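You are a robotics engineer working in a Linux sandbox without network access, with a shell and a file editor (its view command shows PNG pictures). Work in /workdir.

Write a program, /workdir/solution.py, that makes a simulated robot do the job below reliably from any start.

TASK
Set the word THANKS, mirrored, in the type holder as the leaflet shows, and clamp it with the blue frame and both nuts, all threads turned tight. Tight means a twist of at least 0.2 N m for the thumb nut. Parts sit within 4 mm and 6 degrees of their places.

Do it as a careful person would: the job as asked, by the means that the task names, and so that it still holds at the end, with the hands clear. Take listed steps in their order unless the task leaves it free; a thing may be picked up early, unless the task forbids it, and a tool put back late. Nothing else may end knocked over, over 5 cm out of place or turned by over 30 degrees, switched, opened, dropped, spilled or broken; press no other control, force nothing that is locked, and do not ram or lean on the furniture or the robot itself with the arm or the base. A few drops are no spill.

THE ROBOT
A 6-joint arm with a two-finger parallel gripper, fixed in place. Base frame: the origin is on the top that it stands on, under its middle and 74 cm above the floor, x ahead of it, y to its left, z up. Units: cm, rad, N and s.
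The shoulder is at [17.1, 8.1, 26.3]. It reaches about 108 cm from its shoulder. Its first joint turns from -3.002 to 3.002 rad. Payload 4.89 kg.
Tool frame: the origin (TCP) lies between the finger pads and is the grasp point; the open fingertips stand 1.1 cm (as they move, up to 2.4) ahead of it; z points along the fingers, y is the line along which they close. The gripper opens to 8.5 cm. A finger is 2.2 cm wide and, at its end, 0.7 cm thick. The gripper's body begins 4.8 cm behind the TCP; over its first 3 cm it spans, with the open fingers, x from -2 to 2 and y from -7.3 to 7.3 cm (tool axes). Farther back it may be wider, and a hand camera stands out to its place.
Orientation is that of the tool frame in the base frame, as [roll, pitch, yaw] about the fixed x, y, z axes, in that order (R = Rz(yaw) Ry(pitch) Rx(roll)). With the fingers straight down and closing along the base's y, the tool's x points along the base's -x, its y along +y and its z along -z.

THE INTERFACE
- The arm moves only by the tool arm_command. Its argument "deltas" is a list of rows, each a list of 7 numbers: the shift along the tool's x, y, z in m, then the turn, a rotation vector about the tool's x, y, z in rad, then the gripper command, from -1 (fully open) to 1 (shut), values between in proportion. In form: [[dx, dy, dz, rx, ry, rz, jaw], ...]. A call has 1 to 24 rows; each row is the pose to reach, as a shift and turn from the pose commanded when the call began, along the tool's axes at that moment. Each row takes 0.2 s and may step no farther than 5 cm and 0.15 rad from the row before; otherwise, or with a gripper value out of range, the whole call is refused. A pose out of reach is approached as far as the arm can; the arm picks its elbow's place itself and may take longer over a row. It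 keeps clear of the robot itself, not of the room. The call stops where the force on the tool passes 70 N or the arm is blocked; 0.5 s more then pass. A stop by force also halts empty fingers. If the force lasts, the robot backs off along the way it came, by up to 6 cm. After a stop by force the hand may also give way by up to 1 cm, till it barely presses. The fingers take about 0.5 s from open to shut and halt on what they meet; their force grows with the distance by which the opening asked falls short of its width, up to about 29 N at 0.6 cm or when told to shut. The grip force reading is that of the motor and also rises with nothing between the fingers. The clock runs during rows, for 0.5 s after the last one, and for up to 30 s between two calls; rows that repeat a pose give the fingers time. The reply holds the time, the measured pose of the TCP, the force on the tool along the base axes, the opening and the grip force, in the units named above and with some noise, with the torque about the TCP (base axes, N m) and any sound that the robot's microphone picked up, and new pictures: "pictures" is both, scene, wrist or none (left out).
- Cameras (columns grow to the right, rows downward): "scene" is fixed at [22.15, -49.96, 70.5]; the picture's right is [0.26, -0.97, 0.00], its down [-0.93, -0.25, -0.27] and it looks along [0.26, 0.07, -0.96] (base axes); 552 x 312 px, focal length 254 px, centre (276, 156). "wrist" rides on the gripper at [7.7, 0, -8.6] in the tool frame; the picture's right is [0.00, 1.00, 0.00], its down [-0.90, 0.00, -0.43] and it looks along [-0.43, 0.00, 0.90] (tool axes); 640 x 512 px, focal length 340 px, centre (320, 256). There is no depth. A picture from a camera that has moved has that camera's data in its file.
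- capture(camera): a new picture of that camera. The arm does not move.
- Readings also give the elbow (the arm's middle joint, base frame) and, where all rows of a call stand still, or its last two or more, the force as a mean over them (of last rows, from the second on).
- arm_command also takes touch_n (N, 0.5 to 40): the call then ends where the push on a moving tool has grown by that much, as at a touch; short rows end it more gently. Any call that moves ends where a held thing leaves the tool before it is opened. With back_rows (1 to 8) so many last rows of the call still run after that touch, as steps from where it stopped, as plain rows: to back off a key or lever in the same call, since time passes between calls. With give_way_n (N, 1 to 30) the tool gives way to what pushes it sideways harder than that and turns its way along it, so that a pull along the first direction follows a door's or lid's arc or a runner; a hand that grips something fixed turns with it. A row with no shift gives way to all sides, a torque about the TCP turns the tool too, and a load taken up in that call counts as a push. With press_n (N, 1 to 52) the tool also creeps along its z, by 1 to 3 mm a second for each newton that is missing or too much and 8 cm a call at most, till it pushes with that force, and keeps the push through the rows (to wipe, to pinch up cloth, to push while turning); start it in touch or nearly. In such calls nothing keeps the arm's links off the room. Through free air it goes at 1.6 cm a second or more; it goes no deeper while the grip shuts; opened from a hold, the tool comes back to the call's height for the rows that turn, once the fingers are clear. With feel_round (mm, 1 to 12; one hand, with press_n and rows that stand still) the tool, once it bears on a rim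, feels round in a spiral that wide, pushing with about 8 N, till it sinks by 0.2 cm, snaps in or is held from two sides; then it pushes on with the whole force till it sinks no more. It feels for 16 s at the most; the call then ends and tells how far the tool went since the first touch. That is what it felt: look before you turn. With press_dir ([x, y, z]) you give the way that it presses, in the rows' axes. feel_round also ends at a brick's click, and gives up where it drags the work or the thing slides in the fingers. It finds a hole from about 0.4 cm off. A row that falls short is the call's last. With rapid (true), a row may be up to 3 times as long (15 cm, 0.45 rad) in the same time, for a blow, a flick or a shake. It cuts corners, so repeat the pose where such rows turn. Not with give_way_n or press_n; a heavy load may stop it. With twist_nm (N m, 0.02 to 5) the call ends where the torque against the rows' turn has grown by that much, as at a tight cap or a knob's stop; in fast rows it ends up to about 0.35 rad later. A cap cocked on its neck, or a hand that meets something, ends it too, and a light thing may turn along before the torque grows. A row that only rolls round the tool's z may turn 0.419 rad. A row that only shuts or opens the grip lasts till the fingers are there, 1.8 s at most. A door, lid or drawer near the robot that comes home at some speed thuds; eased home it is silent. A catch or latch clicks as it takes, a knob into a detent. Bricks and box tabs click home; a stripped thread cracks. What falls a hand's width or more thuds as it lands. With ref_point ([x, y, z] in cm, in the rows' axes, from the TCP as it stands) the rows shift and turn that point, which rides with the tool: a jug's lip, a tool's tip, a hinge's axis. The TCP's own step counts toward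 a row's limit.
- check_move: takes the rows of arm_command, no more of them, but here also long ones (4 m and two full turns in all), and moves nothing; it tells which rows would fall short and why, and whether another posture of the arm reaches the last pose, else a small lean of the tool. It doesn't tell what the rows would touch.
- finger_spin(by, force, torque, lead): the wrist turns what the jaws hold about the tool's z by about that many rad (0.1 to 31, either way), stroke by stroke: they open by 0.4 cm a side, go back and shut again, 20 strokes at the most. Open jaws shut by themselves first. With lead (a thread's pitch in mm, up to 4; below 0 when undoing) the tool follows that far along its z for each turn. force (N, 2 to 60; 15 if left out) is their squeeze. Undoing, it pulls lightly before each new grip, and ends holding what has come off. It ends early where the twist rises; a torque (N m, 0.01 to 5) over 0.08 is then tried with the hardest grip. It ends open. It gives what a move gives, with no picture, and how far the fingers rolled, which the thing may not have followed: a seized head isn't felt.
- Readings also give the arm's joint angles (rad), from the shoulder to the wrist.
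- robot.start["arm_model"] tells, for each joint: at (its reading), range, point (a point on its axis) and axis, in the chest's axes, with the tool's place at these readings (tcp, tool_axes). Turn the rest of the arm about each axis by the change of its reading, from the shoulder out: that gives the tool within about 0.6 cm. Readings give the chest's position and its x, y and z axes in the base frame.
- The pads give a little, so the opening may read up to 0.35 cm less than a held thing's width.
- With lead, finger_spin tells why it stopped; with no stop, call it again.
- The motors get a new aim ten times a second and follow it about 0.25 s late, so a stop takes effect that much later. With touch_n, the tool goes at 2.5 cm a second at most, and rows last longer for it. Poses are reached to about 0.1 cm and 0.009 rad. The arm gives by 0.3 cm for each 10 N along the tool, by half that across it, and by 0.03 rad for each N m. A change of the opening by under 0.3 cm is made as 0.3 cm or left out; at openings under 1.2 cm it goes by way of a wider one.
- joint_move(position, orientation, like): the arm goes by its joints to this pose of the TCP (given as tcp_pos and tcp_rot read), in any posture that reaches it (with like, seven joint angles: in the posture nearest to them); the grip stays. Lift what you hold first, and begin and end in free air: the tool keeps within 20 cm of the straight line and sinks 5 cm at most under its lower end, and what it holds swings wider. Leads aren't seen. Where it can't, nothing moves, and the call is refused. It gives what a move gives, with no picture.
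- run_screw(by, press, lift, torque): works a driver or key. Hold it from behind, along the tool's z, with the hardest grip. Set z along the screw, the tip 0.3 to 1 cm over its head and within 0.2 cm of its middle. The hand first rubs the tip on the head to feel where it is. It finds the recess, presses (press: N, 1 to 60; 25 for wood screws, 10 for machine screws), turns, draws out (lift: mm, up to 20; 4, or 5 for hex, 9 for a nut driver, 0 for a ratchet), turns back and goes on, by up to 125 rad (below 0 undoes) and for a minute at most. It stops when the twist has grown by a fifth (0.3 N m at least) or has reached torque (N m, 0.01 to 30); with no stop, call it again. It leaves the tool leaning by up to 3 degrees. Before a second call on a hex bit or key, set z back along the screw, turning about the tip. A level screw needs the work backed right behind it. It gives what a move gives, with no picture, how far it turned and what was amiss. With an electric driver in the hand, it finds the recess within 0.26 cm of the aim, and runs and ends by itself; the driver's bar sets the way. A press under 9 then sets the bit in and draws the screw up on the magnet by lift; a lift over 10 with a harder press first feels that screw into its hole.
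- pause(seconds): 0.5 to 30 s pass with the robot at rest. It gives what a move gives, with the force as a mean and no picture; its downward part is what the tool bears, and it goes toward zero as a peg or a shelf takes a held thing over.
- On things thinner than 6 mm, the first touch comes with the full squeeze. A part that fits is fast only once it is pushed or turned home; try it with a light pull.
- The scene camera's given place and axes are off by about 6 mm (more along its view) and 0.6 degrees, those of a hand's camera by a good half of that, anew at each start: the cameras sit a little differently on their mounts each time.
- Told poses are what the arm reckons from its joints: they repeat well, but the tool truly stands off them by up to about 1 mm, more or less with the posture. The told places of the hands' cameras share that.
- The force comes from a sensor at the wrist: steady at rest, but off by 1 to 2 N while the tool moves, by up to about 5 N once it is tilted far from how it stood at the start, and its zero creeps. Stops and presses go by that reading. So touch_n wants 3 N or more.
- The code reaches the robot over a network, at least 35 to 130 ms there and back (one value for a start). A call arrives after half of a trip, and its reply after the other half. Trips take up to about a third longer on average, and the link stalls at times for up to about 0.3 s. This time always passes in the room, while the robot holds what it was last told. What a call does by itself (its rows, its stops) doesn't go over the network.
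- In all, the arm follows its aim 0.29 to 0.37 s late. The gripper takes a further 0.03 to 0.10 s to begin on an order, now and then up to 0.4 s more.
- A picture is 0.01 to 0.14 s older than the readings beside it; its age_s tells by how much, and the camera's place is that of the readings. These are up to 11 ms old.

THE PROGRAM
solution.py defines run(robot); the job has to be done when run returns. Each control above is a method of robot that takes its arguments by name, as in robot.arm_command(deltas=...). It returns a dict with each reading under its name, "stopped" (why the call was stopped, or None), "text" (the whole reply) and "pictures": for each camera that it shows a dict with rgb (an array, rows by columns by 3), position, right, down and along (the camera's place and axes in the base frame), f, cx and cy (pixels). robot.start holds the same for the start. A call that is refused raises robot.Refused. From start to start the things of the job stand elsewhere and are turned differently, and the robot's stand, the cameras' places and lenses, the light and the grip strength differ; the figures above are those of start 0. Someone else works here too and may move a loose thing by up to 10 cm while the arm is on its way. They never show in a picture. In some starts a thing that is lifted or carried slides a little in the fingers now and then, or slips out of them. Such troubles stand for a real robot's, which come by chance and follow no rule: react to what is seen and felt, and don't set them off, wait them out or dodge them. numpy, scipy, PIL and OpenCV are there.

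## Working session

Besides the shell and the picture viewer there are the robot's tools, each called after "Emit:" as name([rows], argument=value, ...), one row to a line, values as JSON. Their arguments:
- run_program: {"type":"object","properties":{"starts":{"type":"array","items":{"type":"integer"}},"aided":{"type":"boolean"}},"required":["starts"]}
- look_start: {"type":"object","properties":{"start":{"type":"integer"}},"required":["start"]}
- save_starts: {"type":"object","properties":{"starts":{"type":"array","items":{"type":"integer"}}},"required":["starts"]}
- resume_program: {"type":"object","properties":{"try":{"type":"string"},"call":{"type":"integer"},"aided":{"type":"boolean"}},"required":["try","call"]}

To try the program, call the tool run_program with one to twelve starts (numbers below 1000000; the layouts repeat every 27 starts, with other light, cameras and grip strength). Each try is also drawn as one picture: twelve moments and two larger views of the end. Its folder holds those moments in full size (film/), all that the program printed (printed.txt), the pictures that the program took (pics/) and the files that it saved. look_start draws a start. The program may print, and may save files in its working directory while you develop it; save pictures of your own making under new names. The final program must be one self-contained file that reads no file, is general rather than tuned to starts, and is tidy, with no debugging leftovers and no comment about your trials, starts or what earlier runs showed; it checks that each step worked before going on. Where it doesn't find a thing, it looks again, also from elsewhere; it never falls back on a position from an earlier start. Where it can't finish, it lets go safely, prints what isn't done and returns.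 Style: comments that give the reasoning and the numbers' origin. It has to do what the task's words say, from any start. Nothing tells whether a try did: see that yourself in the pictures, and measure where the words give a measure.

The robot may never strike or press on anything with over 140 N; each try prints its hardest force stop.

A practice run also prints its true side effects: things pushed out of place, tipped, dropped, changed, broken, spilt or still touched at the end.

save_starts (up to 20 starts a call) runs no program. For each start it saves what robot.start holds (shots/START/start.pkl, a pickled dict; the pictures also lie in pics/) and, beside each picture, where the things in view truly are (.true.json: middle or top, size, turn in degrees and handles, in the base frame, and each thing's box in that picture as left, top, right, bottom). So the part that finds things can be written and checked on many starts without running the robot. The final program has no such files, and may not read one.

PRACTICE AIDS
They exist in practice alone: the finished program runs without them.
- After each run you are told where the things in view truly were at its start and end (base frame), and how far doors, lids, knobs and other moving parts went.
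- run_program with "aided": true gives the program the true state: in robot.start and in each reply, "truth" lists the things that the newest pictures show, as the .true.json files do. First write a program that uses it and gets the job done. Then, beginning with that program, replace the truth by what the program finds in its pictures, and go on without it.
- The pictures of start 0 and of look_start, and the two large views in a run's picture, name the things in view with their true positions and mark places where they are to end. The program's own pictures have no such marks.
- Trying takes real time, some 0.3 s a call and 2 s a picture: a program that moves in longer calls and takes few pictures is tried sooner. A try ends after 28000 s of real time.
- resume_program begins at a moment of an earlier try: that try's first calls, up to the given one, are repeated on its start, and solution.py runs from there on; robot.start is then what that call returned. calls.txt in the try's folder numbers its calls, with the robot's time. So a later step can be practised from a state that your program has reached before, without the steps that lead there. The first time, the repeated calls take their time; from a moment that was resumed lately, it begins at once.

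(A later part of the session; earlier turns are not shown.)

```bash
cd /workdir && cat src/i_job.py; cat rec.py
```

```text
# ---------------------------------------------------------------- handling parts

HOVER = 4.3   # a carried part's underside on arriving: above the studs and the set letters


class Hand(Bench):
    """Taking parts up, seeing how they sit in the fingers, and putting them down."""
    midway = 0.0   # the tool's y at which the camera finds the middle between the pads
    expected = None

    def pick(self, piece, plan):
        shape, arm = piece.shape, self.arm
        arm.set_opening(plan.opening)
        self.go(above(plan.pose @ plan.grip.pose, LIFT))
        # A last look: it sharpens the aim, and the piece may have been moved meanwhile.
        views, hiders = [self.look()], self.hiders(piece.centre)
        pose, bold = fit(views, shape, plan.pose, lying(0.3, 0.08), (8, 6, 4, 3, 2), hiders)
        note("hover", piece.name, round(bold, 2), round(edge_share(views, shape, pose, hiders), 2), plan.pose.step_to(pose))  #D
        if max(bold, edge_share(views, shape, pose, hiders)) < 0.35:   # a bare place gives under 0.1
            self.miss(piece, "is no longer where it was seen")
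        tool = pose @ plan.grip.pose
        self.move(above(tool, 2.5), 2.0)
        touched = self.move(tool, 0.6, touch_n=7)
        if not touched:
            arm.settle(tool)
            arm.set_opening(0)
        note("gripped", touched, arm.opening, plan.grip.width)  #D
        if touched or abs(arm.opening - plan.grip.width) > 0.3:
            arm.set_opening(plan.opening)
            self.move(above(tool, LIFT), 1.5)
            self.miss(piece, "could not be gripped")
        self.loose.remove(piece)
        self.held, self.grip = Piece(shape, (arm.tool.inv() @ pose).shifted([0, self.midway, 0])), plan.grip
        # Where its middle should be in the tool's frame, and within how much: parts slide downward, if at all.
        self.expected = self.held.centre, np.array([0.06, 1.0, 0.12])
        self.move(above(tool, LIFT), 1.2)

    def aim(self, pose):
        """The tool's pose that brings the held part to this one."""
        return pose @ self.held.pose.inv()

    def let_go(self, lift=LIFT):
        """Open a little and draw back.  Returns the piece where it was left."""
        piece, self.held = self.held.carried_by(self.arm.tool), None
        self.arm.set_opening(self.arm.opening + 1.1)
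        self.move(above(self.arm.tool, lift), 1.2)
        return piece

    def put_down(self, stop):
        self.go(above(self.aim(stop), LIFT))
        if not self.move(above(self.aim(stop), 0.5), 0.5, touch_n=4):
            self.move(self.aim(stop).shifted(-0.5 * UP), 0.12, touch_n=4)
        note("put down", stop.step_to(self.arm.tool @ self.held.pose))  #D
        piece = Piece(self.held.shape, stop, 1.0)
        if stop.tilt < 0.1:   # a fresh look tells which letter it is, or whether a nut is the right way up
            self.spots.append(Spot(2.0, piece.shape.colour, piece.centre))
        else:
            self.loose.append(piece)
        self.let_go()

    def put_aside(self):
        """Put the held piece down on a free place."""
        shape, over, down = self.held.shape, self.travel_room(), Room(self.solids(), -0.5)
        # Straight up first: the piece may be in the holder, and deeper than it seems.
        self.move(self.arm.tool.shifted(UP * max(HOVER + 2.5 - (self.arm.tool @ self.held.centre)[2], 0)), 0.8)
        rest = min(resting_poses(shape), key=lambda rest: slant(self.aim(rest)))

        def cost(stop):   # the nearest of the places that leave the hand room
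            tool, opening = self.aim(stop), self.arm.opening
            lack = max(0.3 - over.clearance(above(tool, LIFT), opening), -down.clearance(tool, opening), 0)
            return 200 * lack + norm(self.arm.tool.step_to(tool) * [1, 1, 1, 3, 3, 3])

        self.put_down(min((place @ rest for place in self.free_places(shape)), key=cost))

    def push_free(self, piece):
        """Shove a piece out of a corner, or off what it leans on."""
        stroke = plan_push(piece, self.solids(piece), self.table)
        note("push", piece, *[self.holder.inv() @ q for q in stroke or ()])  #D
        if stroke:
            self.arm.set_opening(0)
            self.go(above(stroke[0], LIFT))
            if not self.move(stroke[0], 0.6, touch_n=5):
                self.move(stroke[1], 0.3, touch_n=6)
            self.move(above(self.arm.tool, LIFT), 1.2)

    def fetch(self, shape, seat):
        """Take a part in a grip by which it can be set at `seat`, in the holder's frame.
        One that lies badly, or at the edge of reach, is first put down in a better place."""
        for _ in range(7):
            piece = self.locate(shape)
            self.examine_round(piece)
            piece, plan = self.known(shape) or piece, None
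            for margin in (WIDE_BERTH, 0.5, 0.15):
                over_seat = Room(self.tall(margin))
                setting = [grip for grip in setting_grips(piece.shape) if all(
                    over_seat.clearance(above(self.holder @ seat @ grip.pose, d), grip.width) > 0.3 for d in (0, 4))]
                room = Room(self.solids(piece, margin))
                plan = plan or plan_grip(piece, setting, room, self.free_places(shape), self.crowding)
            if not plan:
                self.push_free(piece)
                self.miss(piece, "lay where the fingers could not grip it")
            note("plan", piece, "slant", round(np.degrees(slant(plan.pose @ plan.grip.pose))), plan.grip.width, plan.opening, plan.stop)  #D
            self.pick(piece, plan)
            if plan.stop:
                self.put_down(plan.stop)
            elif piece.shape is shape:
                return
            else:
                self.put_aside()
        raise Mishap(f"the {shape.name} did not come to stand well")

    def see_held(self, view):
        """Measure the held part.  Flat pads leave it free only to slide and to pitch between them."""
        shape, tool = self.held.shape, view.tool
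        spread, hiders = np.array([0.3, 0.1, 0.15, 0.02, 0.1, 0.02]), self.set_solids()
        if shape is FRAME:   # the holder's edges lie close behind its own
            view = view.in_blue()

        def tried(step):
            about = tool @ Pose(self.held.centre)
            guess = about.nudged(step) @ about.inv() @ tool @ self.held.pose
            return Piece(shape, *fit([view], shape, guess, spread, (6, 4, 3, 2), hiders, tool.R))

        seen = tried(np.zeros(6))
        if seen.merit < 0.7:
            slides = itertools.product((-0.6, -0.3, 0, 0.3, 0.6), [0], (0, 0.4, 0.8), [0], (-0.2, 0, 0.2), [0])
            seen = best_of([seen] + [tried(np.array(step)) for step in slides])
        taken = tool @ self.grip.pose.inv()
        slid = taken.step_to(seen.pose)
        note("held", shape.name, round(seen.merit, 2), slid)  #D
        if seen.merit < 0.45 or norm(slid[:3]) > 0.8 or norm(slid[3:]) > deg(7):
            raise Mishap(f"the {shape.name} has shifted in the fingers")
        if shape is not FRAME and norm(slid[3:]) < deg(2.5):   # on a small part, this much is noise
            seen = Piece(shape, *fit([view], shape, Pose(seen.pose.p, taken.R), spread * [1, 1, 1, 1e-3, 1e-3, 1e-3],
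                                     (4, 3, 2), hiders, tool.R))
        self.held = seen.carried_by(tool.inv())
        if shape is not FRAME:
            # One picture tells a small part's distance only within 0.25; what is expected settles the rest.
            centre, doubt = self.expected
            ray = (self.held.centre - self.mount.p) / norm(self.held.centre - self.mount.p)
            along = (centre - self.held.centre) @ (ray / doubt ** 2) / (ray @ (ray / doubt ** 2) + 0.25 ** -2)
            self.held = self.held.carried_by(Pose(along * ray))
            note("  in hand", self.held.centre - centre, round(along, 2))  #D
        self.midway += 0.25 * (self.held.centre[1] - self.midway)
        if isinstance(shape, Sort) and (seen.pose.inv() @ tool @ [0, 0, 1.5])[0] - 1.1 < -shape.half:
            raise Mishap(f"the fingers stand out beside the {shape.name}")

    def check_spacer(self, near):
        """Of the black spacer in the fingers, the camera sees two sharp edges, and only
        against the bare table: the near one of its foot and the far one of its top.  They
        tell whether it sits as it was taken."""
        room = self.travel_room()

        def bare(tool):   # the strip of the table that is seen behind the spacer
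            behind = min(self.table_room[self.map.cell(tool @ [x, 0, 7.5])] for x in (-2, -4, -6, -8))
            return min(behind, 2) + min(room.clearance(tool, self.arm.opening), 0.5) - 0.02 * norm(tool.p - near.p)

        self.go(max((near.shifted([x, y, 0]) for x in range(-12, 13, 3) for y in range(-12, 13, 3)), key=bare))
        view = self.look()
        piece = self.held.carried_by(view.tool)
        side = np.sign((piece.pose.inv() @ view.camera.p)[0]) * (piece.shape.half - 0.04)   # less the bevel
        misses = []
        for x, z in ((side, 0.04), (-side, piece.shape.top - 0.04)):
            edge = np.array([[x, y, z, 0, 1, 0] for y in np.linspace(-0.7, 0.7, 9)])
            match = Match(view, Shape("edge", [], bold=[edge]), piece.pose, 8)
            misses.append(np.median(match.miss) if match.weight.sum() > 4 else 99)
        note("spacer", np.array(misses))  #D
        # A pixel is 0.04 cm; a pixel more between the edges is 2 degrees of pitch.
        if max(np.abs(misses)) > 3 or abs(misses[0] - misses[1]) > 2:
            raise Mishap("the spacer has shifted in the fingers")

    def see_holder(self, view, more=()):
        """Measure the holder in the same picture; it is loose and may have been shifted."""
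        hiders = self.set_solids() + list(more)
        if self.held:
            hiders += self.held.carried_by(view.tool).solids
        shape = HOLDER if len(self.set) < len(ROW) else FILLED if len(self.set) == len(ROW) else FRAMED
        pose, met = fit([view], shape, self.holder, lying(0.3, 0.02), (8, 6, 4, 3, 2), hiders)
        note("holder", round(met, 2), self.holder.step_to(pose)[[0, 1, 5]] * [1, 1, 57.3])  #D
        self.holder_sure = met > 0.45
        if not self.holder_sure:
            raise Mishap("the holder is no longer where it was seen")
        self.holder = pose


# ---------------------------------------------------------------- the job

PITCH = 1.0    # mm, the studs' M6 thread
SNUG = 0.08    # N m, the most that finger_spin gives with its light grip
TIGHT = 0.22   # the 0.2 N m asked for, and the reading's noise
AMPLE = 0.28   # not much beyond this, the pads slip on the nut


class Job(Hand):
    """The steps of the leaflet."""

    def at(self, x, z, y=0.0):
        """The tool's pose that brings the held part to this place in the holder's frame."""
        return self.aim(self.holder @ Pose([x, y, z]))

    def where(self):
        """The held part's place in the holder's frame."""
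        return (self.holder.inv() @ self.arm.tool @ self.held.pose).p

    def line_up(self, x, z, see_part=True):
        """Bring the held part over its place, by pictures that show it together with the holder."""
        for _ in range(4):
            if self.move(self.at(x, z), 0.6, touch_n=5):
                self.move(self.at(x, HOVER), 1.0)
                raise Mishap(f"the {self.held.name} met something above its place")
            view = self.look()
            if see_part:
                self.see_held(view)
            self.see_holder(view)
            if norm(self.where() - [x, 0, z]) < 0.2:
                break
        self.arm.settle(self.at(x, z))

    def lower(self, x, y, seat, rim):
        """Go down till the part bears on something, and tell whether that is its seat.  If
        it stands on the rim instead, that shows how deep it sits in the fingers."""
        self.move(self.at(x, seat - 0.4, y), 0.1, touch_n=4)
        note("lowered", self.where() - [x, y, seat], self.arm.reply["force"])  #D
        height = self.where()[2]
        if height < seat + 0.43:   # a part that has slid in the fingers bears early; the rim is 0.6 higher at least
            return True
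        if abs(height - rim) < 0.4:
            self.held = self.held.carried_by(Pose([0, 0, height - rim - 0.05]))   # it eases off by 0.05
            self.expected = self.held.centre, np.array([0.3, 1.0, 0.04])
        self.move(self.at(x, rim + 0.4, y), 0.4)
        return False

    def close_up(self, x, z):
        """Slide the held part towards the S till the row is tight, which it should be at x."""
        for push in (3, 5):
            self.move(self.at(x - 0.3, z), 0.05, touch_n=push)
            note("closed up", self.where() - [x, 0, z], self.arm.reply["force"])  #D
            if self.where()[0] < x + 0.12:
                break

    def leave(self, place):
        """Let the held part go and see that it has stayed at its place."""
        piece = self.let_go(3.5)
        shape, view = piece.shape, self.look()
        self.see_holder(view, piece.solids)
        pose = self.holder @ place
        if shape.name == "spacer":   # its edges are faint there, but its top hides the T's flank
            met = 1 - view.colours["brass"][view.cover([(pose, box(0.3, 0.9, (shape.top, shape.top)))])].mean()
        else:
            pose, met = fit([view], shape, pose, lying(0.2, 0.02), (6, 4, 3, 2), self.set_solids())
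        off = (self.holder @ place).step_to(pose)
        note("left", piece.name, round(met, 2), off)  #D
        if met < 0.4 or norm(off[:2]) > 0.4:
            self.spots.append(Spot(1.0, shape.colour, piece.centre))
            self.miss(piece, "does not sit in its place")
        self.set.append(Piece(shape, self.holder.inv() @ pose))

    def set_sort(self, sort):
        """The pocket is 0.2 longer than the row.  Each letter goes down beside its place and
        is slid up to the others, so that all of this play is left for the spacer."""
        x = ROW_X[sort.name]
        self.fetch(sort, Pose([x, 0, POCKET_FLOOR]))
        is_letter = bool(sort.face)
        if not is_letter:
            self.check_spacer(self.at(x, HOVER))
        self.go(self.at(x + 0.5, HOVER))
        self.line_up(x + 0.5, HOVER, is_letter)
        for y in (0, 0.05, -0.05, 0.1, -0.1):   # the pocket is 0.1 wider than the foot
            self.line_up(x + 0.4, PLATE_TOP + 0.3, is_letter)
            down_at = x + 0.4
            if not is_letter:   # feel for the T, and go down along its flank
                self.close_up(x, PLATE_TOP + 0.2)
                down_at = self.where()[0] + 0.05
            self.arm.settle(self.at(down_at, PLATE_TOP + 0.2, y))
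            if self.lower(down_at, y, POCKET_FLOOR, PLATE_TOP):
                if is_letter:
                    self.close_up(x, self.where()[2] + 0.04)
                return self.leave(Pose([self.where()[0], 0, POCKET_FLOOR]))
        self.move(self.at(x + 0.4, HOVER), 1.0)
        raise Mishap(f"the {sort.name} did not go into the pocket")

    def set_frame(self):
        """The window has 0.06 of play round the letters; if it catches, try a little aside."""
        self.fetch(FRAME, Pose([0, 0, FRAME_SEAT]))
        self.go(self.at(0, HOVER + 0.3))
        self.line_up(0, HOVER + 0.3)
        for x, y in ((0, 0), (0, 0.06), (0, -0.06), (0.07, 0), (-0.07, 0)):
            self.line_up(0, 3.65)
            self.arm.settle(self.at(x, 3.65, y))
            if self.lower(x, y, FRAME_SEAT, STUD_TOP):
                return self.leave(Pose([0, 0, FRAME_SEAT]))
        self.move(self.at(0, HOVER + 0.3), 1.0)
        raise Mishap("the frame did not go over the letters")

    def run_down(self, gap):
        """Spin the nut between the fingers till it meets the frame, about `gap` below it."""
        self.held, lowest = None, self.arm.tool.p[2] - gap - 0.15
        for _ in range(4):
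            self.arm.spin(31.0, SNUG, PITCH)
            note("spin", self.arm.tool.p, self.arm.reply["text"][-90:].replace("\n", "; "))  #D
            if self.arm.reply["stopped"] or self.arm.tool.p[2] < lowest:
                break

    def twist(self):
        """Turn the nut between the fingers with the full grip, and tell the highest twist that it
        stood.  Slipping pads hold best in brisk strokes and as they pass a flat of its rim; the
        flats are 0.52 rad apart, so strokes of 0.41 rad end at all points of one in turn."""
        arm, twists = self.arm, []
        arm.wait()
        zero = arm.reply["moment"][2]
        arm.set_opening(0)
        while len(twists) < 6 and max(twists, default=0) < AMPLE:
            arm.send([arm.tool.nudged([0, 0, 0, 0, 0, 0.41])])
            twists.append(arm.reply["moment"][2] - zero)
        note("twist", np.array(twists + [0] * (len(twists) == 6)), arm.reply["gripper_force"])  #D
        arm.set_opening(NUT.width + 1.3)
        return max(twists)

    def set_nut(self, x):
        self.fetch(NUT, Pose([x, 0, NUT_SEAT]))
        self.go(self.at(x, HOVER))
        self.line_up(x, HOVER)
        self.line_up(x, STUD_TOP + 0.3)
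        touched, first = self.move(self.at(x, NUT_START - 0.4), 0.1, touch_n=4), self.where()[2]
        if touched and first > NUT_START + 0.2:   # the stud's point leads the nut only from 0.1 off
            self.arm.wait(6, press_n=8, feel_round=3)
        note("lowered", round(first - NUT_START, 2), self.where() - [x, 0, NUT_START], self.arm.reply["force"])  #D
        if not touched or self.where()[2] > max(NUT_START + 0.35, first - 0.4):
            raise Mishap("the nut did not go on its stud")
        self.set.append(Piece(NUT, Pose([x, 0, NUT_SEAT])))
        self.run_down(NUT_START - NUT_SEAT)
        self.move(above(self.arm.tool, 4.0), 1.2)

    def tighten(self, x):
        """See whether a nut is down on the frame, turn it on, and tell whether it is tight."""
        room, place = self.travel_room(), self.holder @ Pose([x, 0, NUT_SEAT])
        grips = [grip for grip in setting_grips(NUT) if room.clearance(above(place @ grip.pose, 4), 4) > 0.5]
        if not grips:
            raise Trouble("the fingers cannot get at a nut")
        self.arm.set_opening(NUT.width + 1.3)
        self.go(above(place @ grips[0].pose, 4))
        view = self.look()
        self.see_holder(view)
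        place = self.holder @ Pose([x, 0, NUT_SEAT])
        pose, met = fit([view], NUT, place, [0.05, 0.05, 0.4, 1e-4, 1e-4, 1e-4], (10, 8, 6, 4, 3, 2))
        note("nut", round(met, 2), place.step_to(pose))  #D
        if met < 0.5:
            raise Mishap("a nut is not seen on its stud")
        # The last joint starts far enough back for all strokes.
        tool = tool_from_wrist(pose @ grips[0].pose.p, [0, 0, -1.2])
        self.go(above(tool, 4))
        if self.move(tool, 0.6, touch_n=7):
            self.move(above(tool, 4), 1.2)
            raise Mishap("the fingers met something beside a nut")
        self.arm.settle(tool)
        gap = pose.p[2] - NUT_SEAT
        tight = gap < 0.25 and self.twist() > TIGHT
        if not tight:
            self.run_down(gap)
        self.move(above(self.arm.tool, 4.0), 1.2)
        return tight

    def tighten_both(self):
        slack = STUDS
        for _ in range(4):
            slack = [(name, x) for name, x in slack if not self.tighten(x)]
        if slack:
            raise Trouble(f"the nut by the {slack[0][0]} was not felt to be tight")

    def attempt(self, step, *arguments):
        """Do a step; after a mishap, put things in order and begin it anew."""
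        for _ in range(10):
            try:
                if self.held:
                    self.put_aside()
                if self.holder and not self.holder_sure:
                    self.survey_again()
                return step(*arguments)
            except Mishap as mishap:
                print(f"Trying again: {mishap}.")
                last = mishap
        raise Trouble(last)

    def withdraw(self):
        """Leave nothing in the fingers, and take the hand up and away."""
        def lower_on_the_spot():
            self.move(self.arm.tool.at_height(0), 0.3, touch_n=4)

        for way in (self.put_aside, self.put_aside, lower_on_the_spot, self.let_go):
            with contextlib.suppress(Trouble):
                if self.held:
                    way()
        if self.holder:
            self.look_at(self.holder.p, 1, 20)


def run(robot):
    job = Job(robot)
    steps = [("finding the parts", job.take_stock)]
    steps += [(f"setting the {name}", job.set_sort, SORTS[name]) for name in ROW]
    steps += [("laying the frame on", job.set_frame)]
    steps += [(f"screwing on the nut by the {name}", job.set_nut, x) for name, x in STUDS]
    steps += [("tightening the nuts", job.tighten_both)]
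    try:
        while steps:
            note("STEP", steps[0][0], job.arm.reply["t"])  #D
            job.attempt(*steps[0][1:])
            steps.pop(0)
        print("THANKS is set and clamped, and both nuts are tight.")
    except (Trouble, robot.Refused) as trouble:
        print(f"Stopped, because {trouble}.  Not done: {', '.join(step[0] for step in steps)}.")
    try:
        job.withdraw()
    except (Trouble, robot.Refused) as trouble:
        print(f"The hand could not be taken away, because {trouble}.")


# ---- development recorder
import pickle as _pk
_R=[None]
def _fmt(a):
    if isinstance(a,Piece): return '%s@%s m%.2f'%(a.name,_fmt(a.pose),a.merit)
    if isinstance(a,Pose): return '(%.1f,%.1f,%.2f y%.0f t%.0f)'%(*a.p,np.degrees(a.yaw),np.degrees(a.tilt))
    if isinstance(a,np.ndarray):
        if a.shape==(6,): a=a*[1,1,1,57.3,57.3,57.3]
        return '['+' '.join('%.2f'%x for x in a)+']'
    return str(a)
_log=open('notes.txt','w')
def note(*a):
    _log.write('%d '%_R[0].n+' '.join(_fmt(x) for x in a)+'\n'); _log.flush()
_print=print
def print(*a):
    note('PRINT',*a); _print(*a)
class _Rec:
    def __init__(s,r): s.r=r; s.n=0; s.start=r.start; s.Refused=r.Refused
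    def __getattr__(s,name):
        f=getattr(s.r,name)
        def g(**kw):
            if s.n>2000: raise RuntimeError('watchdog')
            out=f(**kw); s.n+=1
            for k in out:
                if k.startswith('out of reach'): note('SHORT',out[k],out['tcp_pos'])
            if out.get('stopped') and 'as was asked' not in out['stopped']: note('STOPPED',out['stopped'],out.get('tcp_pos'),out.get('opening'))
            if out.get('pictures') and 'tcp_pos' in out:
                d=dict(out); j=_J[0]; d['mount']=(j.mount.p,j.mount.R); d['tint']=j.table_tint
                d['holder']=j.holder and (j.holder.p,j.holder.R); d['held']=j.held and (j.held.name,j.held.pose.p,j.held.pose.R)
                P=lambda q:q and (q.p,q.R); L=lambda ps:[(q.name,getattr(q.shape,'half',0),q.pose.p,q.pose.R) for q in ps]
                d['state']=dict(loose=L(j.loose),set=L(j.set),board=P(j.board),leaflet=P(j.leaflet),frame_rest=P(j.frame_rest))
                _pk.dump(d,open(f'v{s.n:04d}.pkl','wb'))
            return out
        return g
_J=[None]; _run=run; _init=Job.__init__
def _i(self,robot): _init(self,robot); _J[0]=self
Job.__init__=_i
def run(robot):
    _R[0]=_Rec(robot)
    try: _run(_R[0])
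    except Exception:
        import traceback; note('CRASH',traceback.format_exc()); raise
```

Emit:
run_program(starts=[125,147,148,149,150,151,152,153,154,155,156,157])

```text
start 125: the program ran to its end; ended at 1470 s after 625 calls; force stops 0; side effects: none; picture: runs/033_start125/film.png
truly, at the start (base frame, cm): type holder middle [18.0, -53.2, 1.6], turned -87.0 degrees; brass letter s middle [12.9, -75.8, 1.3], turned -46.0 degrees; brass letter k middle [30.2, -44.4, 1.3], turned -94.0 degrees; brass letter n middle [41.9, -88.4, 1.3], turned 85.0 degrees; brass letter a middle [18.3, -89.5, 2.1], turned -78.0 degrees; brass letter h middle [43.1, -78.8, 1.3], turned 33.0 degrees; brass letter t middle [34.1, -67.1, 1.3], turned 151.0 degrees; steel spacer middle [2.6, -86.3, 1.1], turned -43.0 degrees; clamp frame middle [29.8, -31.0, 1.5], turned 164.0 degrees; thumb nut middle [19.3, -19.3, 0.7], turned 0.0 degrees; thumb nut middle [30.5, -51.0, 0.7], turned -94.0 degrees; frame rest middle [29.8, -31.0, 0.6], turned 164.0 degrees
truly, at the end (base frame, cm): type holder middle [18.2, -53.1, 1.6], turned -88.0 degrees; brass letter s middle [12.7, -47.7, 2.0], turned 92.0 degrees; brass letter k middle [12.7, -49.4, 2.0], turned -88.0 degrees; brass letter n middle [12.8, -51.5, 2.0], turned -88.0 degrees; brass letter a middle [12.9, -53.6, 2.0], turned -88.0 degrees; brass letter h middle [13.0, -55.6, 2.0], turned 92.0 degrees; brass letter t middle [13.1, -57.6, 2.0], turned -88.0 degrees; steel spacer middle [13.1, -59.1, 1.8], turned 92.0 degrees; clamp frame middle [12.8, -53.4, 1.7], turned -88.0 degrees; thumb nut middle [13.3, -63.7, 2.6], turned 23.0 degrees; thumb nut middle [12.5, -43.0, 2.6], turned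 92.0 degrees; leaflet middle [-5.6, -46.0, 13.3], turned 100.0 degrees; frame rest middle [29.8, -31.0, 0.6], turned 164.0 degrees; brass letter l middle [19.1, -80.5, 2.1], turned 90.0 degrees; type board middle [25.5, -80.5, 0.6], turned 90.0 degrees; brass letter e middle [31.9, -80.5, 2.1], turned 90.0 degrees
Trying again: the S slipped out of the fingers.
THANKS is set and clamped, and both nuts are tight.

start 147: the program ran to its end; ended at 1281 s after 586 calls; force stops 0; side effects: none; picture: runs/033_start147/film.png
truly, at the start (base frame, cm): type holder middle [27.7, -52.9, 1.6], turned 88.0 degrees; brass letter s middle [24.5, -92.5, 1.3], turned 103.0 degrees; brass letter k middle [41.0, -64.8, 1.3], turned 28.0 degrees; brass letter n middle [14.0, -76.3, 1.3], turned 2.0 degrees; brass letter a middle [47.7, -88.1, 1.3], turned 124.0 degrees; brass letter h middle [44.5, -80.8, 1.3], turned -106.0 degrees; brass letter t middle [40.2, -51.0, 1.3], turned 171.0 degrees; steel spacer middle [17.0, -69.3, 1.1], turned 39.0 degrees; clamp frame middle [17.9, -32.3, 1.5], turned -180.0 degrees; thumb nut middle [30.9, -22.0, 0.7], turned 150.0 degrees; thumb nut middle [47.1, -27.4, 0.7], turned 109.0 degrees; frame rest middle [17.9, -32.3, 0.6], turned -180.0 degrees
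truly, at the end (base frame, cm): type holder middle [27.6, -52.8, 1.6], turned 89.0 degrees; brass letter s middle [32.8, -58.6, 2.0], turned 88.0 degrees; brass letter k middle [32.8, -56.9, 2.0], turned 88.0 degrees; brass letter n middle [32.9, -54.8, 2.0], turned -92.0 degrees; brass letter a middle [32.9, -52.7, 2.0], turned 88.0 degrees; brass letter h middle [32.9, -50.7, 2.0], turned 88.0 degrees; brass letter t middle [33.0, -48.7, 2.0], turned 89.0 degrees; steel spacer middle [33.0, -47.2, 1.8], turned -92.0 degrees; clamp frame middle [32.9, -52.9, 1.7], turned -92.0 degrees; thumb nut middle [33.1, -42.6, 2.6], turned -76.0 degrees; thumb nut middle [32.6, -63.3, 2.6], turned 152.0 degrees; frame rest middle [17.9, -32.3, 0.6], turned -180.0 degrees; brass letter e middle [36.9, -80.5, 2.1], turned 90.0 degrees; type board middle [30.5, -80.5, 0.6], turned 90.0 degrees; brass letter l middle [24.1, -80.5, 2.1], turned 90.0 degrees; leaflet middle [-0.5, -61.3, 13.3], turned 88.0 degrees
THANKS is set and clamped, and both nuts are tight.

start 148: the program ran to its end; ended at 1390 s after 637 calls; force stops 0; side effects: none; picture: runs/033_start148/film.png
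truly, at the start (base frame, cm): type holder middle [31.7, -34.9, 1.6], turned 180.0 degrees; brass letter s middle [36.5, -49.9, 1.3], turned -88.0 degrees; brass letter k middle [49.7, -52.7, 1.3], turned 168.0 degrees; brass letter n middle [18.5, -71.2, 1.3], turned -83.0 degrees; brass letter a middle [26.9, -53.4, 1.0], turned -75.0 degrees; brass letter h middle [35.3, -64.4, 2.1], turned -131.0 degrees; brass letter t middle [51.6, -37.8, 1.3], turned -30.0 degrees; steel spacer middle [33.5, -46.4, 1.1], turned -90.0 degrees; clamp frame middle [38.8, -20.3, 1.5], turned 178.0 degrees; thumb nut middle [29.2, -6.5, 0.7], turned -67.0 degrees; thumb nut middle [40.9, 0.5, 0.7], turned 25.0 degrees; frame rest middle [38.8, -20.3, 0.6], turned 178.0 degrees; leaflet middle [3.4, -49.9, 13.3], turned 88.0 degrees
truly, at the end (base frame, cm): type holder middle [31.7, -34.5, 1.6], turned 179.0 degrees; brass letter s middle [37.5, -29.3, 2.0], turned -1.0 degrees; brass letter k middle [35.7, -29.3, 2.0], turned 179.0 degrees; brass letter n middle [33.7, -29.2, 2.0], turned -1.0 degrees; brass letter a middle [31.6, -29.2, 2.0], turned 179.0 degrees; brass letter h middle [29.5, -29.2, 2.0], turned 179.0 degrees; brass letter t middle [27.6, -29.1, 2.0], turned 179.0 degrees; steel spacer middle [26.1, -29.1, 1.8], turned -1.0 degrees; clamp frame middle [31.7, -29.2, 1.7], turned -1.0 degrees; thumb nut middle [42.2, -29.5, 2.6], turned -10.0 degrees; thumb nut middle [21.4, -29.0, 2.6], turned -57.0 degrees; frame rest middle [38.8, -20.3, 0.6], turned 178.0 degrees; leaflet middle [3.4, -49.9, 13.3], turned 88.0 degrees; nesting box lid middle [31.5, 14.0, 0.7], turned 92.0 degrees; brass letter e middle [39.9, -65.1, 2.1], turned 90.0 degrees; brass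 letter l middle [27.1, -65.2, 2.1], turned 90.0 degrees
Trying again: the nut slipped out of the fingers.
Trying again: the nut slipped out of the fingers.
THANKS is set and clamped, and both nuts are tight.

start 149: the program ran to its end; ended at 1258 s after 585 calls; force stops 0; side effects: none; picture: runs/033_start149/film.png
truly, at the start (base frame, cm): type holder middle [29.6, -48.4, 1.6], turned -5.0 degrees; clamp frame middle [35.1, -31.8, 1.5], turned -178.0 degrees; thumb nut middle [48.8, -53.1, 0.7], turned 113.0 degrees; thumb nut middle [48.9, -23.1, 0.7], turned 132.0 degrees; frame rest middle [35.1, -31.8, 0.6], turned -178.0 degrees; nesting box lid middle [31.5, -1.0, 0.7], turned 92.0 degrees
truly, at the end (base frame, cm): type holder middle [29.6, -48.1, 1.6], turned -5.0 degrees; brass letter s middle [23.5, -52.8, 2.0], turned -5.0 degrees; brass letter k middle [25.2, -53.0, 2.0], turned -5.0 degrees; brass letter n middle [27.3, -53.2, 2.0], turned -5.0 degrees; brass letter a middle [29.4, -53.4, 2.0], turned -5.0 degrees; brass letter h middle [31.4, -53.5, 2.0], turned -5.0 degrees; brass letter t middle [33.4, -53.7, 2.0], turned -5.0 degrees; steel spacer middle [34.9, -53.8, 1.8], turned -5.0 degrees; clamp frame middle [29.2, -53.3, 1.7], turned 175.0 degrees; thumb nut middle [18.7, -52.4, 2.6], turned 41.0 degrees; thumb nut middle [39.5, -54.2, 2.6], turned 102.0 degrees; frame rest middle [35.1, -31.8, 0.6], turned -178.0 degrees; leaflet middle [-0.7, -61.4, 13.3], turned 90.0 degrees; brass letter l middle [29.1, -80.5, 2.1], turned 90.0 degrees; type board middle [35.5, -80.5, 0.6], turned 90.0 degrees; brass letter e middle [41.9, -80.5, 2.1], turned 90.0 degrees
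Trying again: the S slipped out of the fingers.
Trying again: the S slipped out of the fingers.
THANKS is set and clamped, and both nuts are tight.

start 150: the program ran to its end; ended at 1271 s after 576 calls; force stops 0; side effects: none; picture: runs/033_start150/film.png
truly, at the start (base frame, cm): type holder middle [28.6, -53.4, 1.6], turned 92.0 degrees; brass letter s middle [16.7, -50.6, 1.3], turned -19.0 degrees; brass letter k middle [28.9, -80.9, 2.1], turned 1.0 degrees; brass letter n middle [42.2, -87.7, 1.3], turned 104.0 degrees; brass letter a middle [25.4, -74.8, 2.1], turned 170.0 degrees; brass letter h middle [10.7, -78.9, 1.3], turned 161.0 degrees; brass letter t middle [20.5, -83.4, 2.1], turned -89.0 degrees; steel spacer middle [3.2, -80.8, 1.1], turned 169.0 degrees; clamp frame middle [29.1, -34.2, 1.5], turned -173.0 degrees; thumb nut middle [40.7, -20.8, 0.7], turned 71.0 degrees; thumb nut middle [41.1, -59.4, 0.7], turned -118.0 degrees; leaflet middle [-6.1, -52.7, 13.3], turned 104.0 degrees
truly, at the end (base frame, cm): type holder middle [28.6, -53.3, 1.6], turned 92.0 degrees; brass letter s middle [34.1, -58.8, 2.0], turned 92.0 degrees; brass letter k middle [34.0, -57.1, 2.0], turned 92.0 degrees; brass letter n middle [34.0, -55.0, 2.0], turned 92.0 degrees; brass letter a middle [33.9, -52.9, 2.0], turned 92.0 degrees; brass letter h middle [33.8, -50.9, 2.0], turned -88.0 degrees; brass letter t middle [33.7, -48.9, 2.0], turned 92.0 degrees; steel spacer middle [33.7, -47.4, 1.8], turned 92.0 degrees; clamp frame middle [33.9, -53.1, 1.7], turned -89.0 degrees; thumb nut middle [33.5, -42.7, 2.6], turned -126.0 degrees; thumb nut middle [34.2, -63.5, 2.6], turned 51.0 degrees; frame rest middle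 [29.1, -34.2, 0.6], turned -173.0 degrees; brass letter e middle [32.7, -77.4, 2.1], turned 91.0 degrees; type board middle [26.3, -77.5, 0.6], turned 91.0 degrees; brass letter l middle [19.9, -77.5, 2.1], turned 91.0 degrees; leaflet middle [-6.1, -52.7, 13.3], turned 104.0 degrees
Trying again: the fingers stand out beside the T.
THANKS is set and clamped, and both nuts are tight.

start 151: the program ran to its end; ended at 1148 s after 484 calls; force stops 0; side effects: none; picture: runs/033_start151/film.png
truly, at the start (base frame, cm): type holder middle [25.8, -49.6, 1.6], turned -5.0 degrees; brass letter s middle [40.7, -66.2, 1.3], turned -165.0 degrees; brass letter k middle [42.7, -44.8, 1.3], turned -100.0 degrees; brass letter n middle [44.7, -75.1, 1.3], turned -108.0 degrees; brass letter a middle [35.8, -65.5, 1.3], turned 8.0 degrees; brass letter h middle [44.0, -80.8, 1.3], turned -30.0 degrees; brass letter t middle [12.3, -84.4, 1.3], turned -27.0 degrees; steel spacer middle [39.2, -73.3, 1.9], turned 174.0 degrees; clamp frame middle [38.2, -31.3, 1.5], turned 172.0 degrees; thumb nut middle [25.5, -14.9, 0.7], turned -48.0 degrees; thumb nut middle [45.3, -19.4, 0.7], turned -94.0 degrees; leaflet middle [-4.2, -54.3, 13.3], turned 85.0 degrees
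truly, at the end (base frame, cm): type holder middle [25.8, -49.3, 1.6], turned -5.0 degrees; brass letter s middle [19.7, -54.1, 2.0], turned 174.0 degrees; brass letter k middle [21.4, -54.2, 2.0], turned -6.0 degrees; brass letter n middle [23.5, -54.4, 2.0], turned 174.0 degrees; brass letter a middle [25.6, -54.6, 2.0], turned -5.0 degrees; brass letter h middle [27.6, -54.8, 2.0], turned -5.0 degrees; brass letter t middle [29.5, -54.9, 2.0], turned -5.0 degrees; steel spacer middle [31.0, -55.1, 1.8], turned 175.0 degrees; clamp frame middle [25.3, -54.6, 1.7], turned -5.0 degrees; thumb nut middle [14.9, -53.6, 2.6], turned -105.0 degrees; thumb nut middle [35.7, -55.5, 2.6], turned -28.0 degrees; frame rest middle [38.2, -31.3, 0.6], turned 172.0 degrees; leaflet middle [-4.2, -54.3, 13.3], turned 85.0 degrees; brass letter l middle [24.1, -80.5, 2.1], turned 90.0 degrees; type board middle [30.5, -80.5, 0.6], turned 90.0 degrees; brass letter e middle [36.9, -80.5, 2.1], turned 90.0 degrees
THANKS is set and clamped, and both nuts are tight.

start 152: the program ran to its end; ended at 1915 s after 843 calls; force stops 0; side effects: none; picture: runs/033_start152/film.png
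truly, at the start (base frame, cm): type holder middle [18.0, -53.2, 1.6], turned -88.0 degrees; brass letter s middle [12.8, -75.8, 1.3], turned -46.0 degrees; brass letter k middle [30.1, -44.5, 1.3], turned -94.0 degrees; brass letter n middle [41.9, -88.4, 1.3], turned 85.0 degrees; brass letter a middle [18.3, -89.5, 2.1], turned -79.0 degrees; brass letter h middle [43.1, -78.8, 1.3], turned 33.0 degrees; brass letter t middle [34.1, -67.1, 1.3], turned 151.0 degrees; steel spacer middle [2.6, -86.3, 1.1], turned -43.0 degrees; clamp frame middle [29.8, -31.0, 1.5], turned 164.0 degrees; thumb nut middle [19.3, -19.3, 0.7], turned 0.0 degrees; thumb nut middle [30.4, -51.0, 0.7], turned -94.0 degrees
truly, at the end (base frame, cm): type holder middle [18.1, -53.2, 1.6], turned -88.0 degrees; brass letter s middle [12.6, -47.6, 2.0], turned -88.0 degrees; brass letter k middle [12.7, -49.4, 2.0], turned -88.0 degrees; brass letter n middle [12.8, -51.4, 2.0], turned -88.0 degrees; brass letter a middle [12.9, -53.5, 2.0], turned -88.0 degrees; brass letter h middle [12.9, -55.6, 2.0], turned 92.0 degrees; brass letter t middle [13.0, -57.5, 2.0], turned -88.0 degrees; steel spacer middle [13.1, -59.1, 1.8], turned -88.0 degrees; clamp frame middle [12.9, -53.4, 1.7], turned -88.0 degrees; thumb nut middle [13.2, -63.7, 2.6], turned -76.0 degrees; thumb nut middle [12.4, -43.0, 2.6], turned -129.0 degrees; leaflet middle [-5.3, -45.6, 13.3], turned 101.0 degrees; frame rest middle [29.8, -31.0, 0.6], turned 164.0 degrees; brass letter l middle [19.1, -80.5, 2.1], turned 90.0 degrees; type board middle [25.5, -80.5, 0.6], turned 90.0 degrees; brass letter e middle [31.9, -80.5, 2.1], turned 90.0 degrees
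Trying again: the spacer lay where the fingers could not grip it.
Trying again: the spacer lay where the fingers could not grip it.
Trying again: the spacer lay where the fingers could not grip it.
Trying again: the spacer lay where the fingers could not grip it.
Trying again: the spacer slipped out of the fingers.
Trying again: the spacer slipped out of the fingers.
Trying again: the spacer slipped out of the fingers.
Trying again: the nut slipped out of the fingers.
THANKS is set and clamped, and both nuts are tight.

start 153: the program ran to its end; ended at 1285 s after 572 calls; force stops 0; side effects: none; picture: runs/033_start153/film.png
truly, at the start (base frame, cm): type holder middle [21.9, -52.8, 1.6], turned 100.0 degrees; brass letter s middle [40.6, -62.1, 1.3], turned 117.0 degrees; brass letter k middle [36.9, -71.3, 2.1], turned 178.0 degrees; brass letter n middle [22.6, -69.4, 1.7], turned 7.0 degrees; brass letter a middle [15.2, -87.2, 1.3], turned -96.0 degrees; brass letter h middle [45.8, -78.7, 1.3], turned 121.0 degrees; brass letter t middle [35.8, -48.1, 1.3], turned 56.0 degrees; steel spacer middle [40.3, -57.7, 1.1], turned -121.0 degrees; clamp frame middle [37.9, -32.3, 1.5], turned 171.0 degrees; thumb nut middle [20.9, -19.2, 0.7], turned 50.0 degrees; thumb nut middle [30.7, -22.3, 0.7], turned -119.0 degrees; leaflet middle [-2.8, -50.6, 13.3], turned 93.0 degrees
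truly, at the end (base frame, cm): type holder middle [22.0, -52.7, 1.6], turned 99.0 degrees; brass letter s middle [28.1, -57.5, 2.0], turned 99.0 degrees; brass letter k middle [27.8, -55.7, 2.0], turned 99.0 degrees; brass letter n middle [27.5, -53.7, 2.0], turned -81.0 degrees; brass letter a middle [27.1, -51.6, 2.0], turned 99.0 degrees; brass letter h middle [26.8, -49.6, 2.0], turned 99.0 degrees; brass letter t middle [26.5, -47.7, 2.0], turned 99.0 degrees; steel spacer middle [26.2, -46.2, 1.8], turned -81.0 degrees; clamp frame middle [27.2, -51.8, 1.7], turned 99.0 degrees; thumb nut middle [25.5, -41.6, 2.6], turned -37.0 degrees; thumb nut middle [28.9, -62.1, 2.6], turned -20.0 degrees; frame rest middle [37.9, -32.3, 0.6], turned 171.0 degrees; leaflet middle [-2.8, -50.6, 13.3], turned 93.0 degrees; brass letter l middle [23.3, -80.0, 2.1], turned 90.0 degrees; type board middle [29.7, -80.0, 0.6], turned 90.0 degrees; brass letter e middle [36.1, -80.0, 2.1], turned 90.0 degrees
Trying again: the H slipped out of the fingers.
Trying again: the nut slipped out of the fingers.
THANKS is set and clamped, and both nuts are tight.

start 154: the program ran to its end; ended at 1110 s after 516 calls; force stops 0; side effects: none; picture: runs/033_start154/film.png
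truly, at the start (base frame, cm): type holder middle [23.9, -57.0, 1.6], turned 180.0 degrees; brass letter s middle [20.2, -88.4, 2.1], turned 88.0 degrees; brass letter k middle [34.0, -87.9, 2.1], turned -106.0 degrees; brass letter n middle [27.4, -88.4, 2.1], turned 138.0 degrees; brass letter a middle [43.7, -54.1, 1.3], turned -73.0 degrees; brass letter h middle [44.0, -74.7, 1.3], turned -75.0 degrees; brass letter t middle [42.1, -68.5, 1.3], turned -135.0 degrees; steel spacer middle [46.4, -60.7, 1.1], turned 168.0 degrees; clamp frame middle [34.4, -35.3, 1.5], turned -163.0 degrees; thumb nut middle [47.1, -48.0, 0.7], turned 15.0 degrees; thumb nut middle [24.6, -20.5, 0.7], turned 25.0 degrees; leaflet middle [-2.9, -68.3, 13.3], turned 98.0 degrees; brass letter l middle [19.4, -83.4, 2.1], turned 108.0 degrees; type board middle [25.4, -81.4, 0.6], turned 108.0 degrees
truly, at the end (base frame, cm): type holder middle [23.9, -56.7, 1.6], turned 180.0 degrees; brass letter s middle [29.7, -51.5, 2.0], turned 180.0 degrees; brass letter k middle [27.9, -51.5, 2.0], turned 180.0 degrees; brass letter n middle [25.9, -51.5, 2.0], turned 180.0 degrees; brass letter a middle [23.8, -51.5, 2.0], turned 180.0 degrees; brass letter h middle [21.7, -51.4, 2.0], turned 0.0 degrees; brass letter t middle [19.8, -51.5, 2.0], turned 180.0 degrees; steel spacer middle [18.2, -51.5, 1.8], turned -180.0 degrees; clamp frame middle [23.9, -51.4, 1.7], turned 0.0 degrees; thumb nut middle [34.4, -51.5, 2.6], turned 151.0 degrees; thumb nut middle [13.6, -51.5, 2.6], turned 0.0 degrees; frame rest middle [34.4, -35.3, 0.6], turned -163.0 degrees; brass letter e middle [31.5, -79.4, 2.1], turned 108.0 degrees; type board middle [25.4, -81.4, 0.6], turned 108.0 degrees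; leaflet middle [-2.9, -68.3, 13.3], turned 98.0 degrees; brass letter l middle [19.4, -83.4, 2.1], turned 108.0 degrees
THANKS is set and clamped, and both nuts are tight.

start 155: the program ran to its end; ended at 1247 s after 536 calls; force stops 0; side effects: none; picture: runs/033_start155/film.png
truly, at the start (base frame, cm): type holder middle [26.9, -63.5, 1.6], turned 103.0 degrees; brass letter s middle [36.8, -86.4, 2.1], turned -162.0 degrees; brass letter k middle [30.4, -87.4, 2.1], turned 20.0 degrees; brass letter n middle [44.6, -74.1, 1.3], turned 24.0 degrees; brass letter a middle [49.7, -80.1, 1.3], turned -93.0 degrees; brass letter h middle [49.6, -92.4, 1.3], turned 79.0 degrees; brass letter t middle [50.2, -61.1, 1.3], turned 46.0 degrees; steel spacer middle [41.4, -83.6, 1.9], turned -128.0 degrees; clamp frame middle [40.6, -40.3, 1.5], turned 159.0 degrees; thumb nut middle [42.1, -28.5, 0.7], turned 15.0 degrees; thumb nut middle [47.9, -67.0, 0.7], turned 141.0 degrees; leaflet middle [0.0, -57.7, 13.3], turned 88.0 degrees; frame rest middle [40.6, -40.3, 0.6], turned 159.0 degrees
truly, at the end (base frame, cm): type holder middle [26.8, -63.3, 1.6], turned 103.0 degrees; brass letter s middle [33.2, -67.6, 2.0], turned 103.0 degrees; brass letter k middle [32.8, -65.9, 2.0], turned 103.0 degrees; brass letter n middle [32.4, -63.9, 2.0], turned -77.0 degrees; brass letter a middle [31.9, -61.9, 2.0], turned 103.0 degrees; brass letter h middle [31.4, -59.9, 2.0], turned 103.0 degrees; brass letter t middle [31.0, -58.0, 2.0], turned 103.0 degrees; steel spacer middle [30.7, -56.5, 1.8], turned -77.0 degrees; clamp frame middle [32.0, -62.0, 1.7], turned 103.0 degrees; thumb nut middle [29.6, -52.0, 2.6], turned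 -5.0 degrees; thumb nut middle [34.3, -72.3, 2.6], turned 150.0 degrees; frame rest middle [40.6, -40.3, 0.6], turned 159.0 degrees; leaflet middle [0.0, -57.7, 13.3], turned 88.0 degrees; brass letter l middle [28.3, -91.8, 2.1], turned 94.0 degrees; brass letter e middle [41.0, -91.0, 2.1], turned 94.0 degrees; type board middle [34.7, -91.4, 0.6], turned 94.0 degrees
Trying again: the S slipped out of the fingers.
Trying again: the spacer slipped out of the fingers.
THANKS is set and clamped, and both nuts are tight.

start 156: the program ran to its end; ended at 1204 s after 557 calls; force stops 0; side effects: none; picture: runs/033_start156/film.png
truly, at the start (base frame, cm): type holder middle [21.7, -55.3, 1.6], turned 88.0 degrees; brass letter s middle [47.8, -73.4, 1.3], turned -59.0 degrees; brass letter k middle [39.1, -60.1, 1.3], turned -61.0 degrees; brass letter n middle [45.1, -63.0, 1.3], turned -109.0 degrees; brass letter a middle [34.7, -92.9, 1.3], turned -54.0 degrees; brass letter h middle [27.4, -71.7, 2.1], turned -98.0 degrees; brass letter t middle [39.7, -51.3, 1.3], turned 54.0 degrees; steel spacer middle [29.6, -81.3, 1.9], turned -29.0 degrees; clamp frame middle [32.8, -32.6, 1.5], turned -170.0 degrees; thumb nut middle [36.8, -45.0, 0.7], turned -51.0 degrees; thumb nut middle [33.8, -20.9, 0.7], turned 86.0 degrees; frame rest middle [32.8, -32.6, 0.6], turned -170.0 degrees; nesting box lid middle [26.5, -1.0, 0.7], turned 92.0 degrees
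truly, at the end (base frame, cm): type holder middle [21.6, -55.3, 1.6], turned 89.0 degrees; brass letter s middle [26.8, -61.1, 2.0], turned 88.0 degrees; brass letter k middle [26.8, -59.3, 2.0], turned 88.0 degrees; brass letter n middle [26.8, -57.3, 2.0], turned -92.0 degrees; brass letter a middle [26.9, -55.2, 2.0], turned 88.0 degrees; brass letter h middle [27.0, -53.1, 2.0], turned -92.0 degrees; brass letter t middle [27.0, -51.2, 2.0], turned 88.0 degrees; steel spacer middle [27.1, -49.7, 1.8], turned -91.0 degrees; clamp frame middle [26.9, -55.3, 1.7], turned -92.0 degrees; thumb nut middle [26.6, -65.8, 2.6], turned -71.0 degrees; thumb nut middle [27.2, -45.0, 2.6], turned 21.0 degrees; frame rest middle [32.8, -32.6, 0.6], turned -170.0 degrees; brass letter e middle [36.9, -80.5, 2.1], turned 90.0 degrees; brass letter l middle [24.1, -80.5, 2.1], turned 90.0 degrees; type board middle [30.5, -80.5, 0.6], turned 90.0 degrees; leaflet middle [-4.2, -66.4, 13.3], turned 88.0 degrees
Trying again: the S could not be gripped.
Trying again: the S slipped out of the fingers.
Trying again: the S slipped out of the fingers.
THANKS is set and clamped, and both nuts are tight.

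start 157: the program ran to its end; ended at 1170 s after 542 calls; force stops 0; side effects: none; picture: runs/033_start157/film.png
truly, at the start (base frame, cm): type holder middle [27.2, -48.2, 1.6], turned 104.0 degrees; brass letter s middle [27.0, -84.6, 2.1], turned 138.0 degrees; brass letter k middle [43.4, -42.3, 1.3], turned -56.0 degrees; brass letter n middle [22.2, -68.3, 1.3], turned 76.0 degrees; brass letter a middle [43.3, -64.9, 1.7], turned 157.0 degrees; brass letter h middle [38.5, -87.7, 1.3], turned 14.0 degrees; brass letter t middle [45.1, -57.9, 1.3], turned 7.0 degrees; steel spacer middle [51.1, -77.9, 1.1], turned -66.0 degrees; clamp frame middle [33.9, -25.6, 1.5], turned -177.0 degrees; thumb nut middle [47.6, -17.4, 0.7], turned -19.0 degrees; thumb nut middle [50.5, -41.9, 0.7], turned 78.0 degrees; leaflet middle [2.6, -52.3, 13.3], turned 93.0 degrees; brass letter l middle [29.1, -75.5, 2.1], turned 90.0 degrees; type board middle [35.5, -75.5, 0.6], turned 90.0 degrees
truly, at the end (base frame, cm): type holder middle [27.2, -48.1, 1.6], turned 104.0 degrees; brass letter s middle [33.7, -52.3, 2.0], turned -76.0 degrees; brass letter k middle [33.3, -50.6, 2.0], turned 104.0 degrees; brass letter n middle [32.8, -48.6, 2.0], turned 104.0 degrees; brass letter a middle [32.2, -46.6, 2.0], turned 104.0 degrees; brass letter h middle [31.7, -44.6, 2.0], turned -76.0 degrees; brass letter t middle [31.3, -42.7, 2.0], turned 104.0 degrees; steel spacer middle [30.9, -41.2, 1.8], turned -77.0 degrees; clamp frame middle [32.3, -46.8, 1.7], turned -76.0 degrees; thumb nut middle [29.8, -36.7, 2.6], turned 66.0 degrees; thumb nut middle [34.8, -56.9, 2.6], turned 117.0 degrees; frame rest middle [33.9, -25.6, 0.6], turned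 -177.0 degrees; leaflet middle [2.6, -52.3, 13.3], turned 93.0 degrees; brass letter l middle [29.1, -75.5, 2.1], turned 90.0 degrees; type board middle [35.5, -75.5, 0.6], turned 90.0 degrees; brass letter e middle [41.9, -75.5, 2.1], turned 90.0 degrees
THANKS is set and clamped, and both nuts are tight.
```

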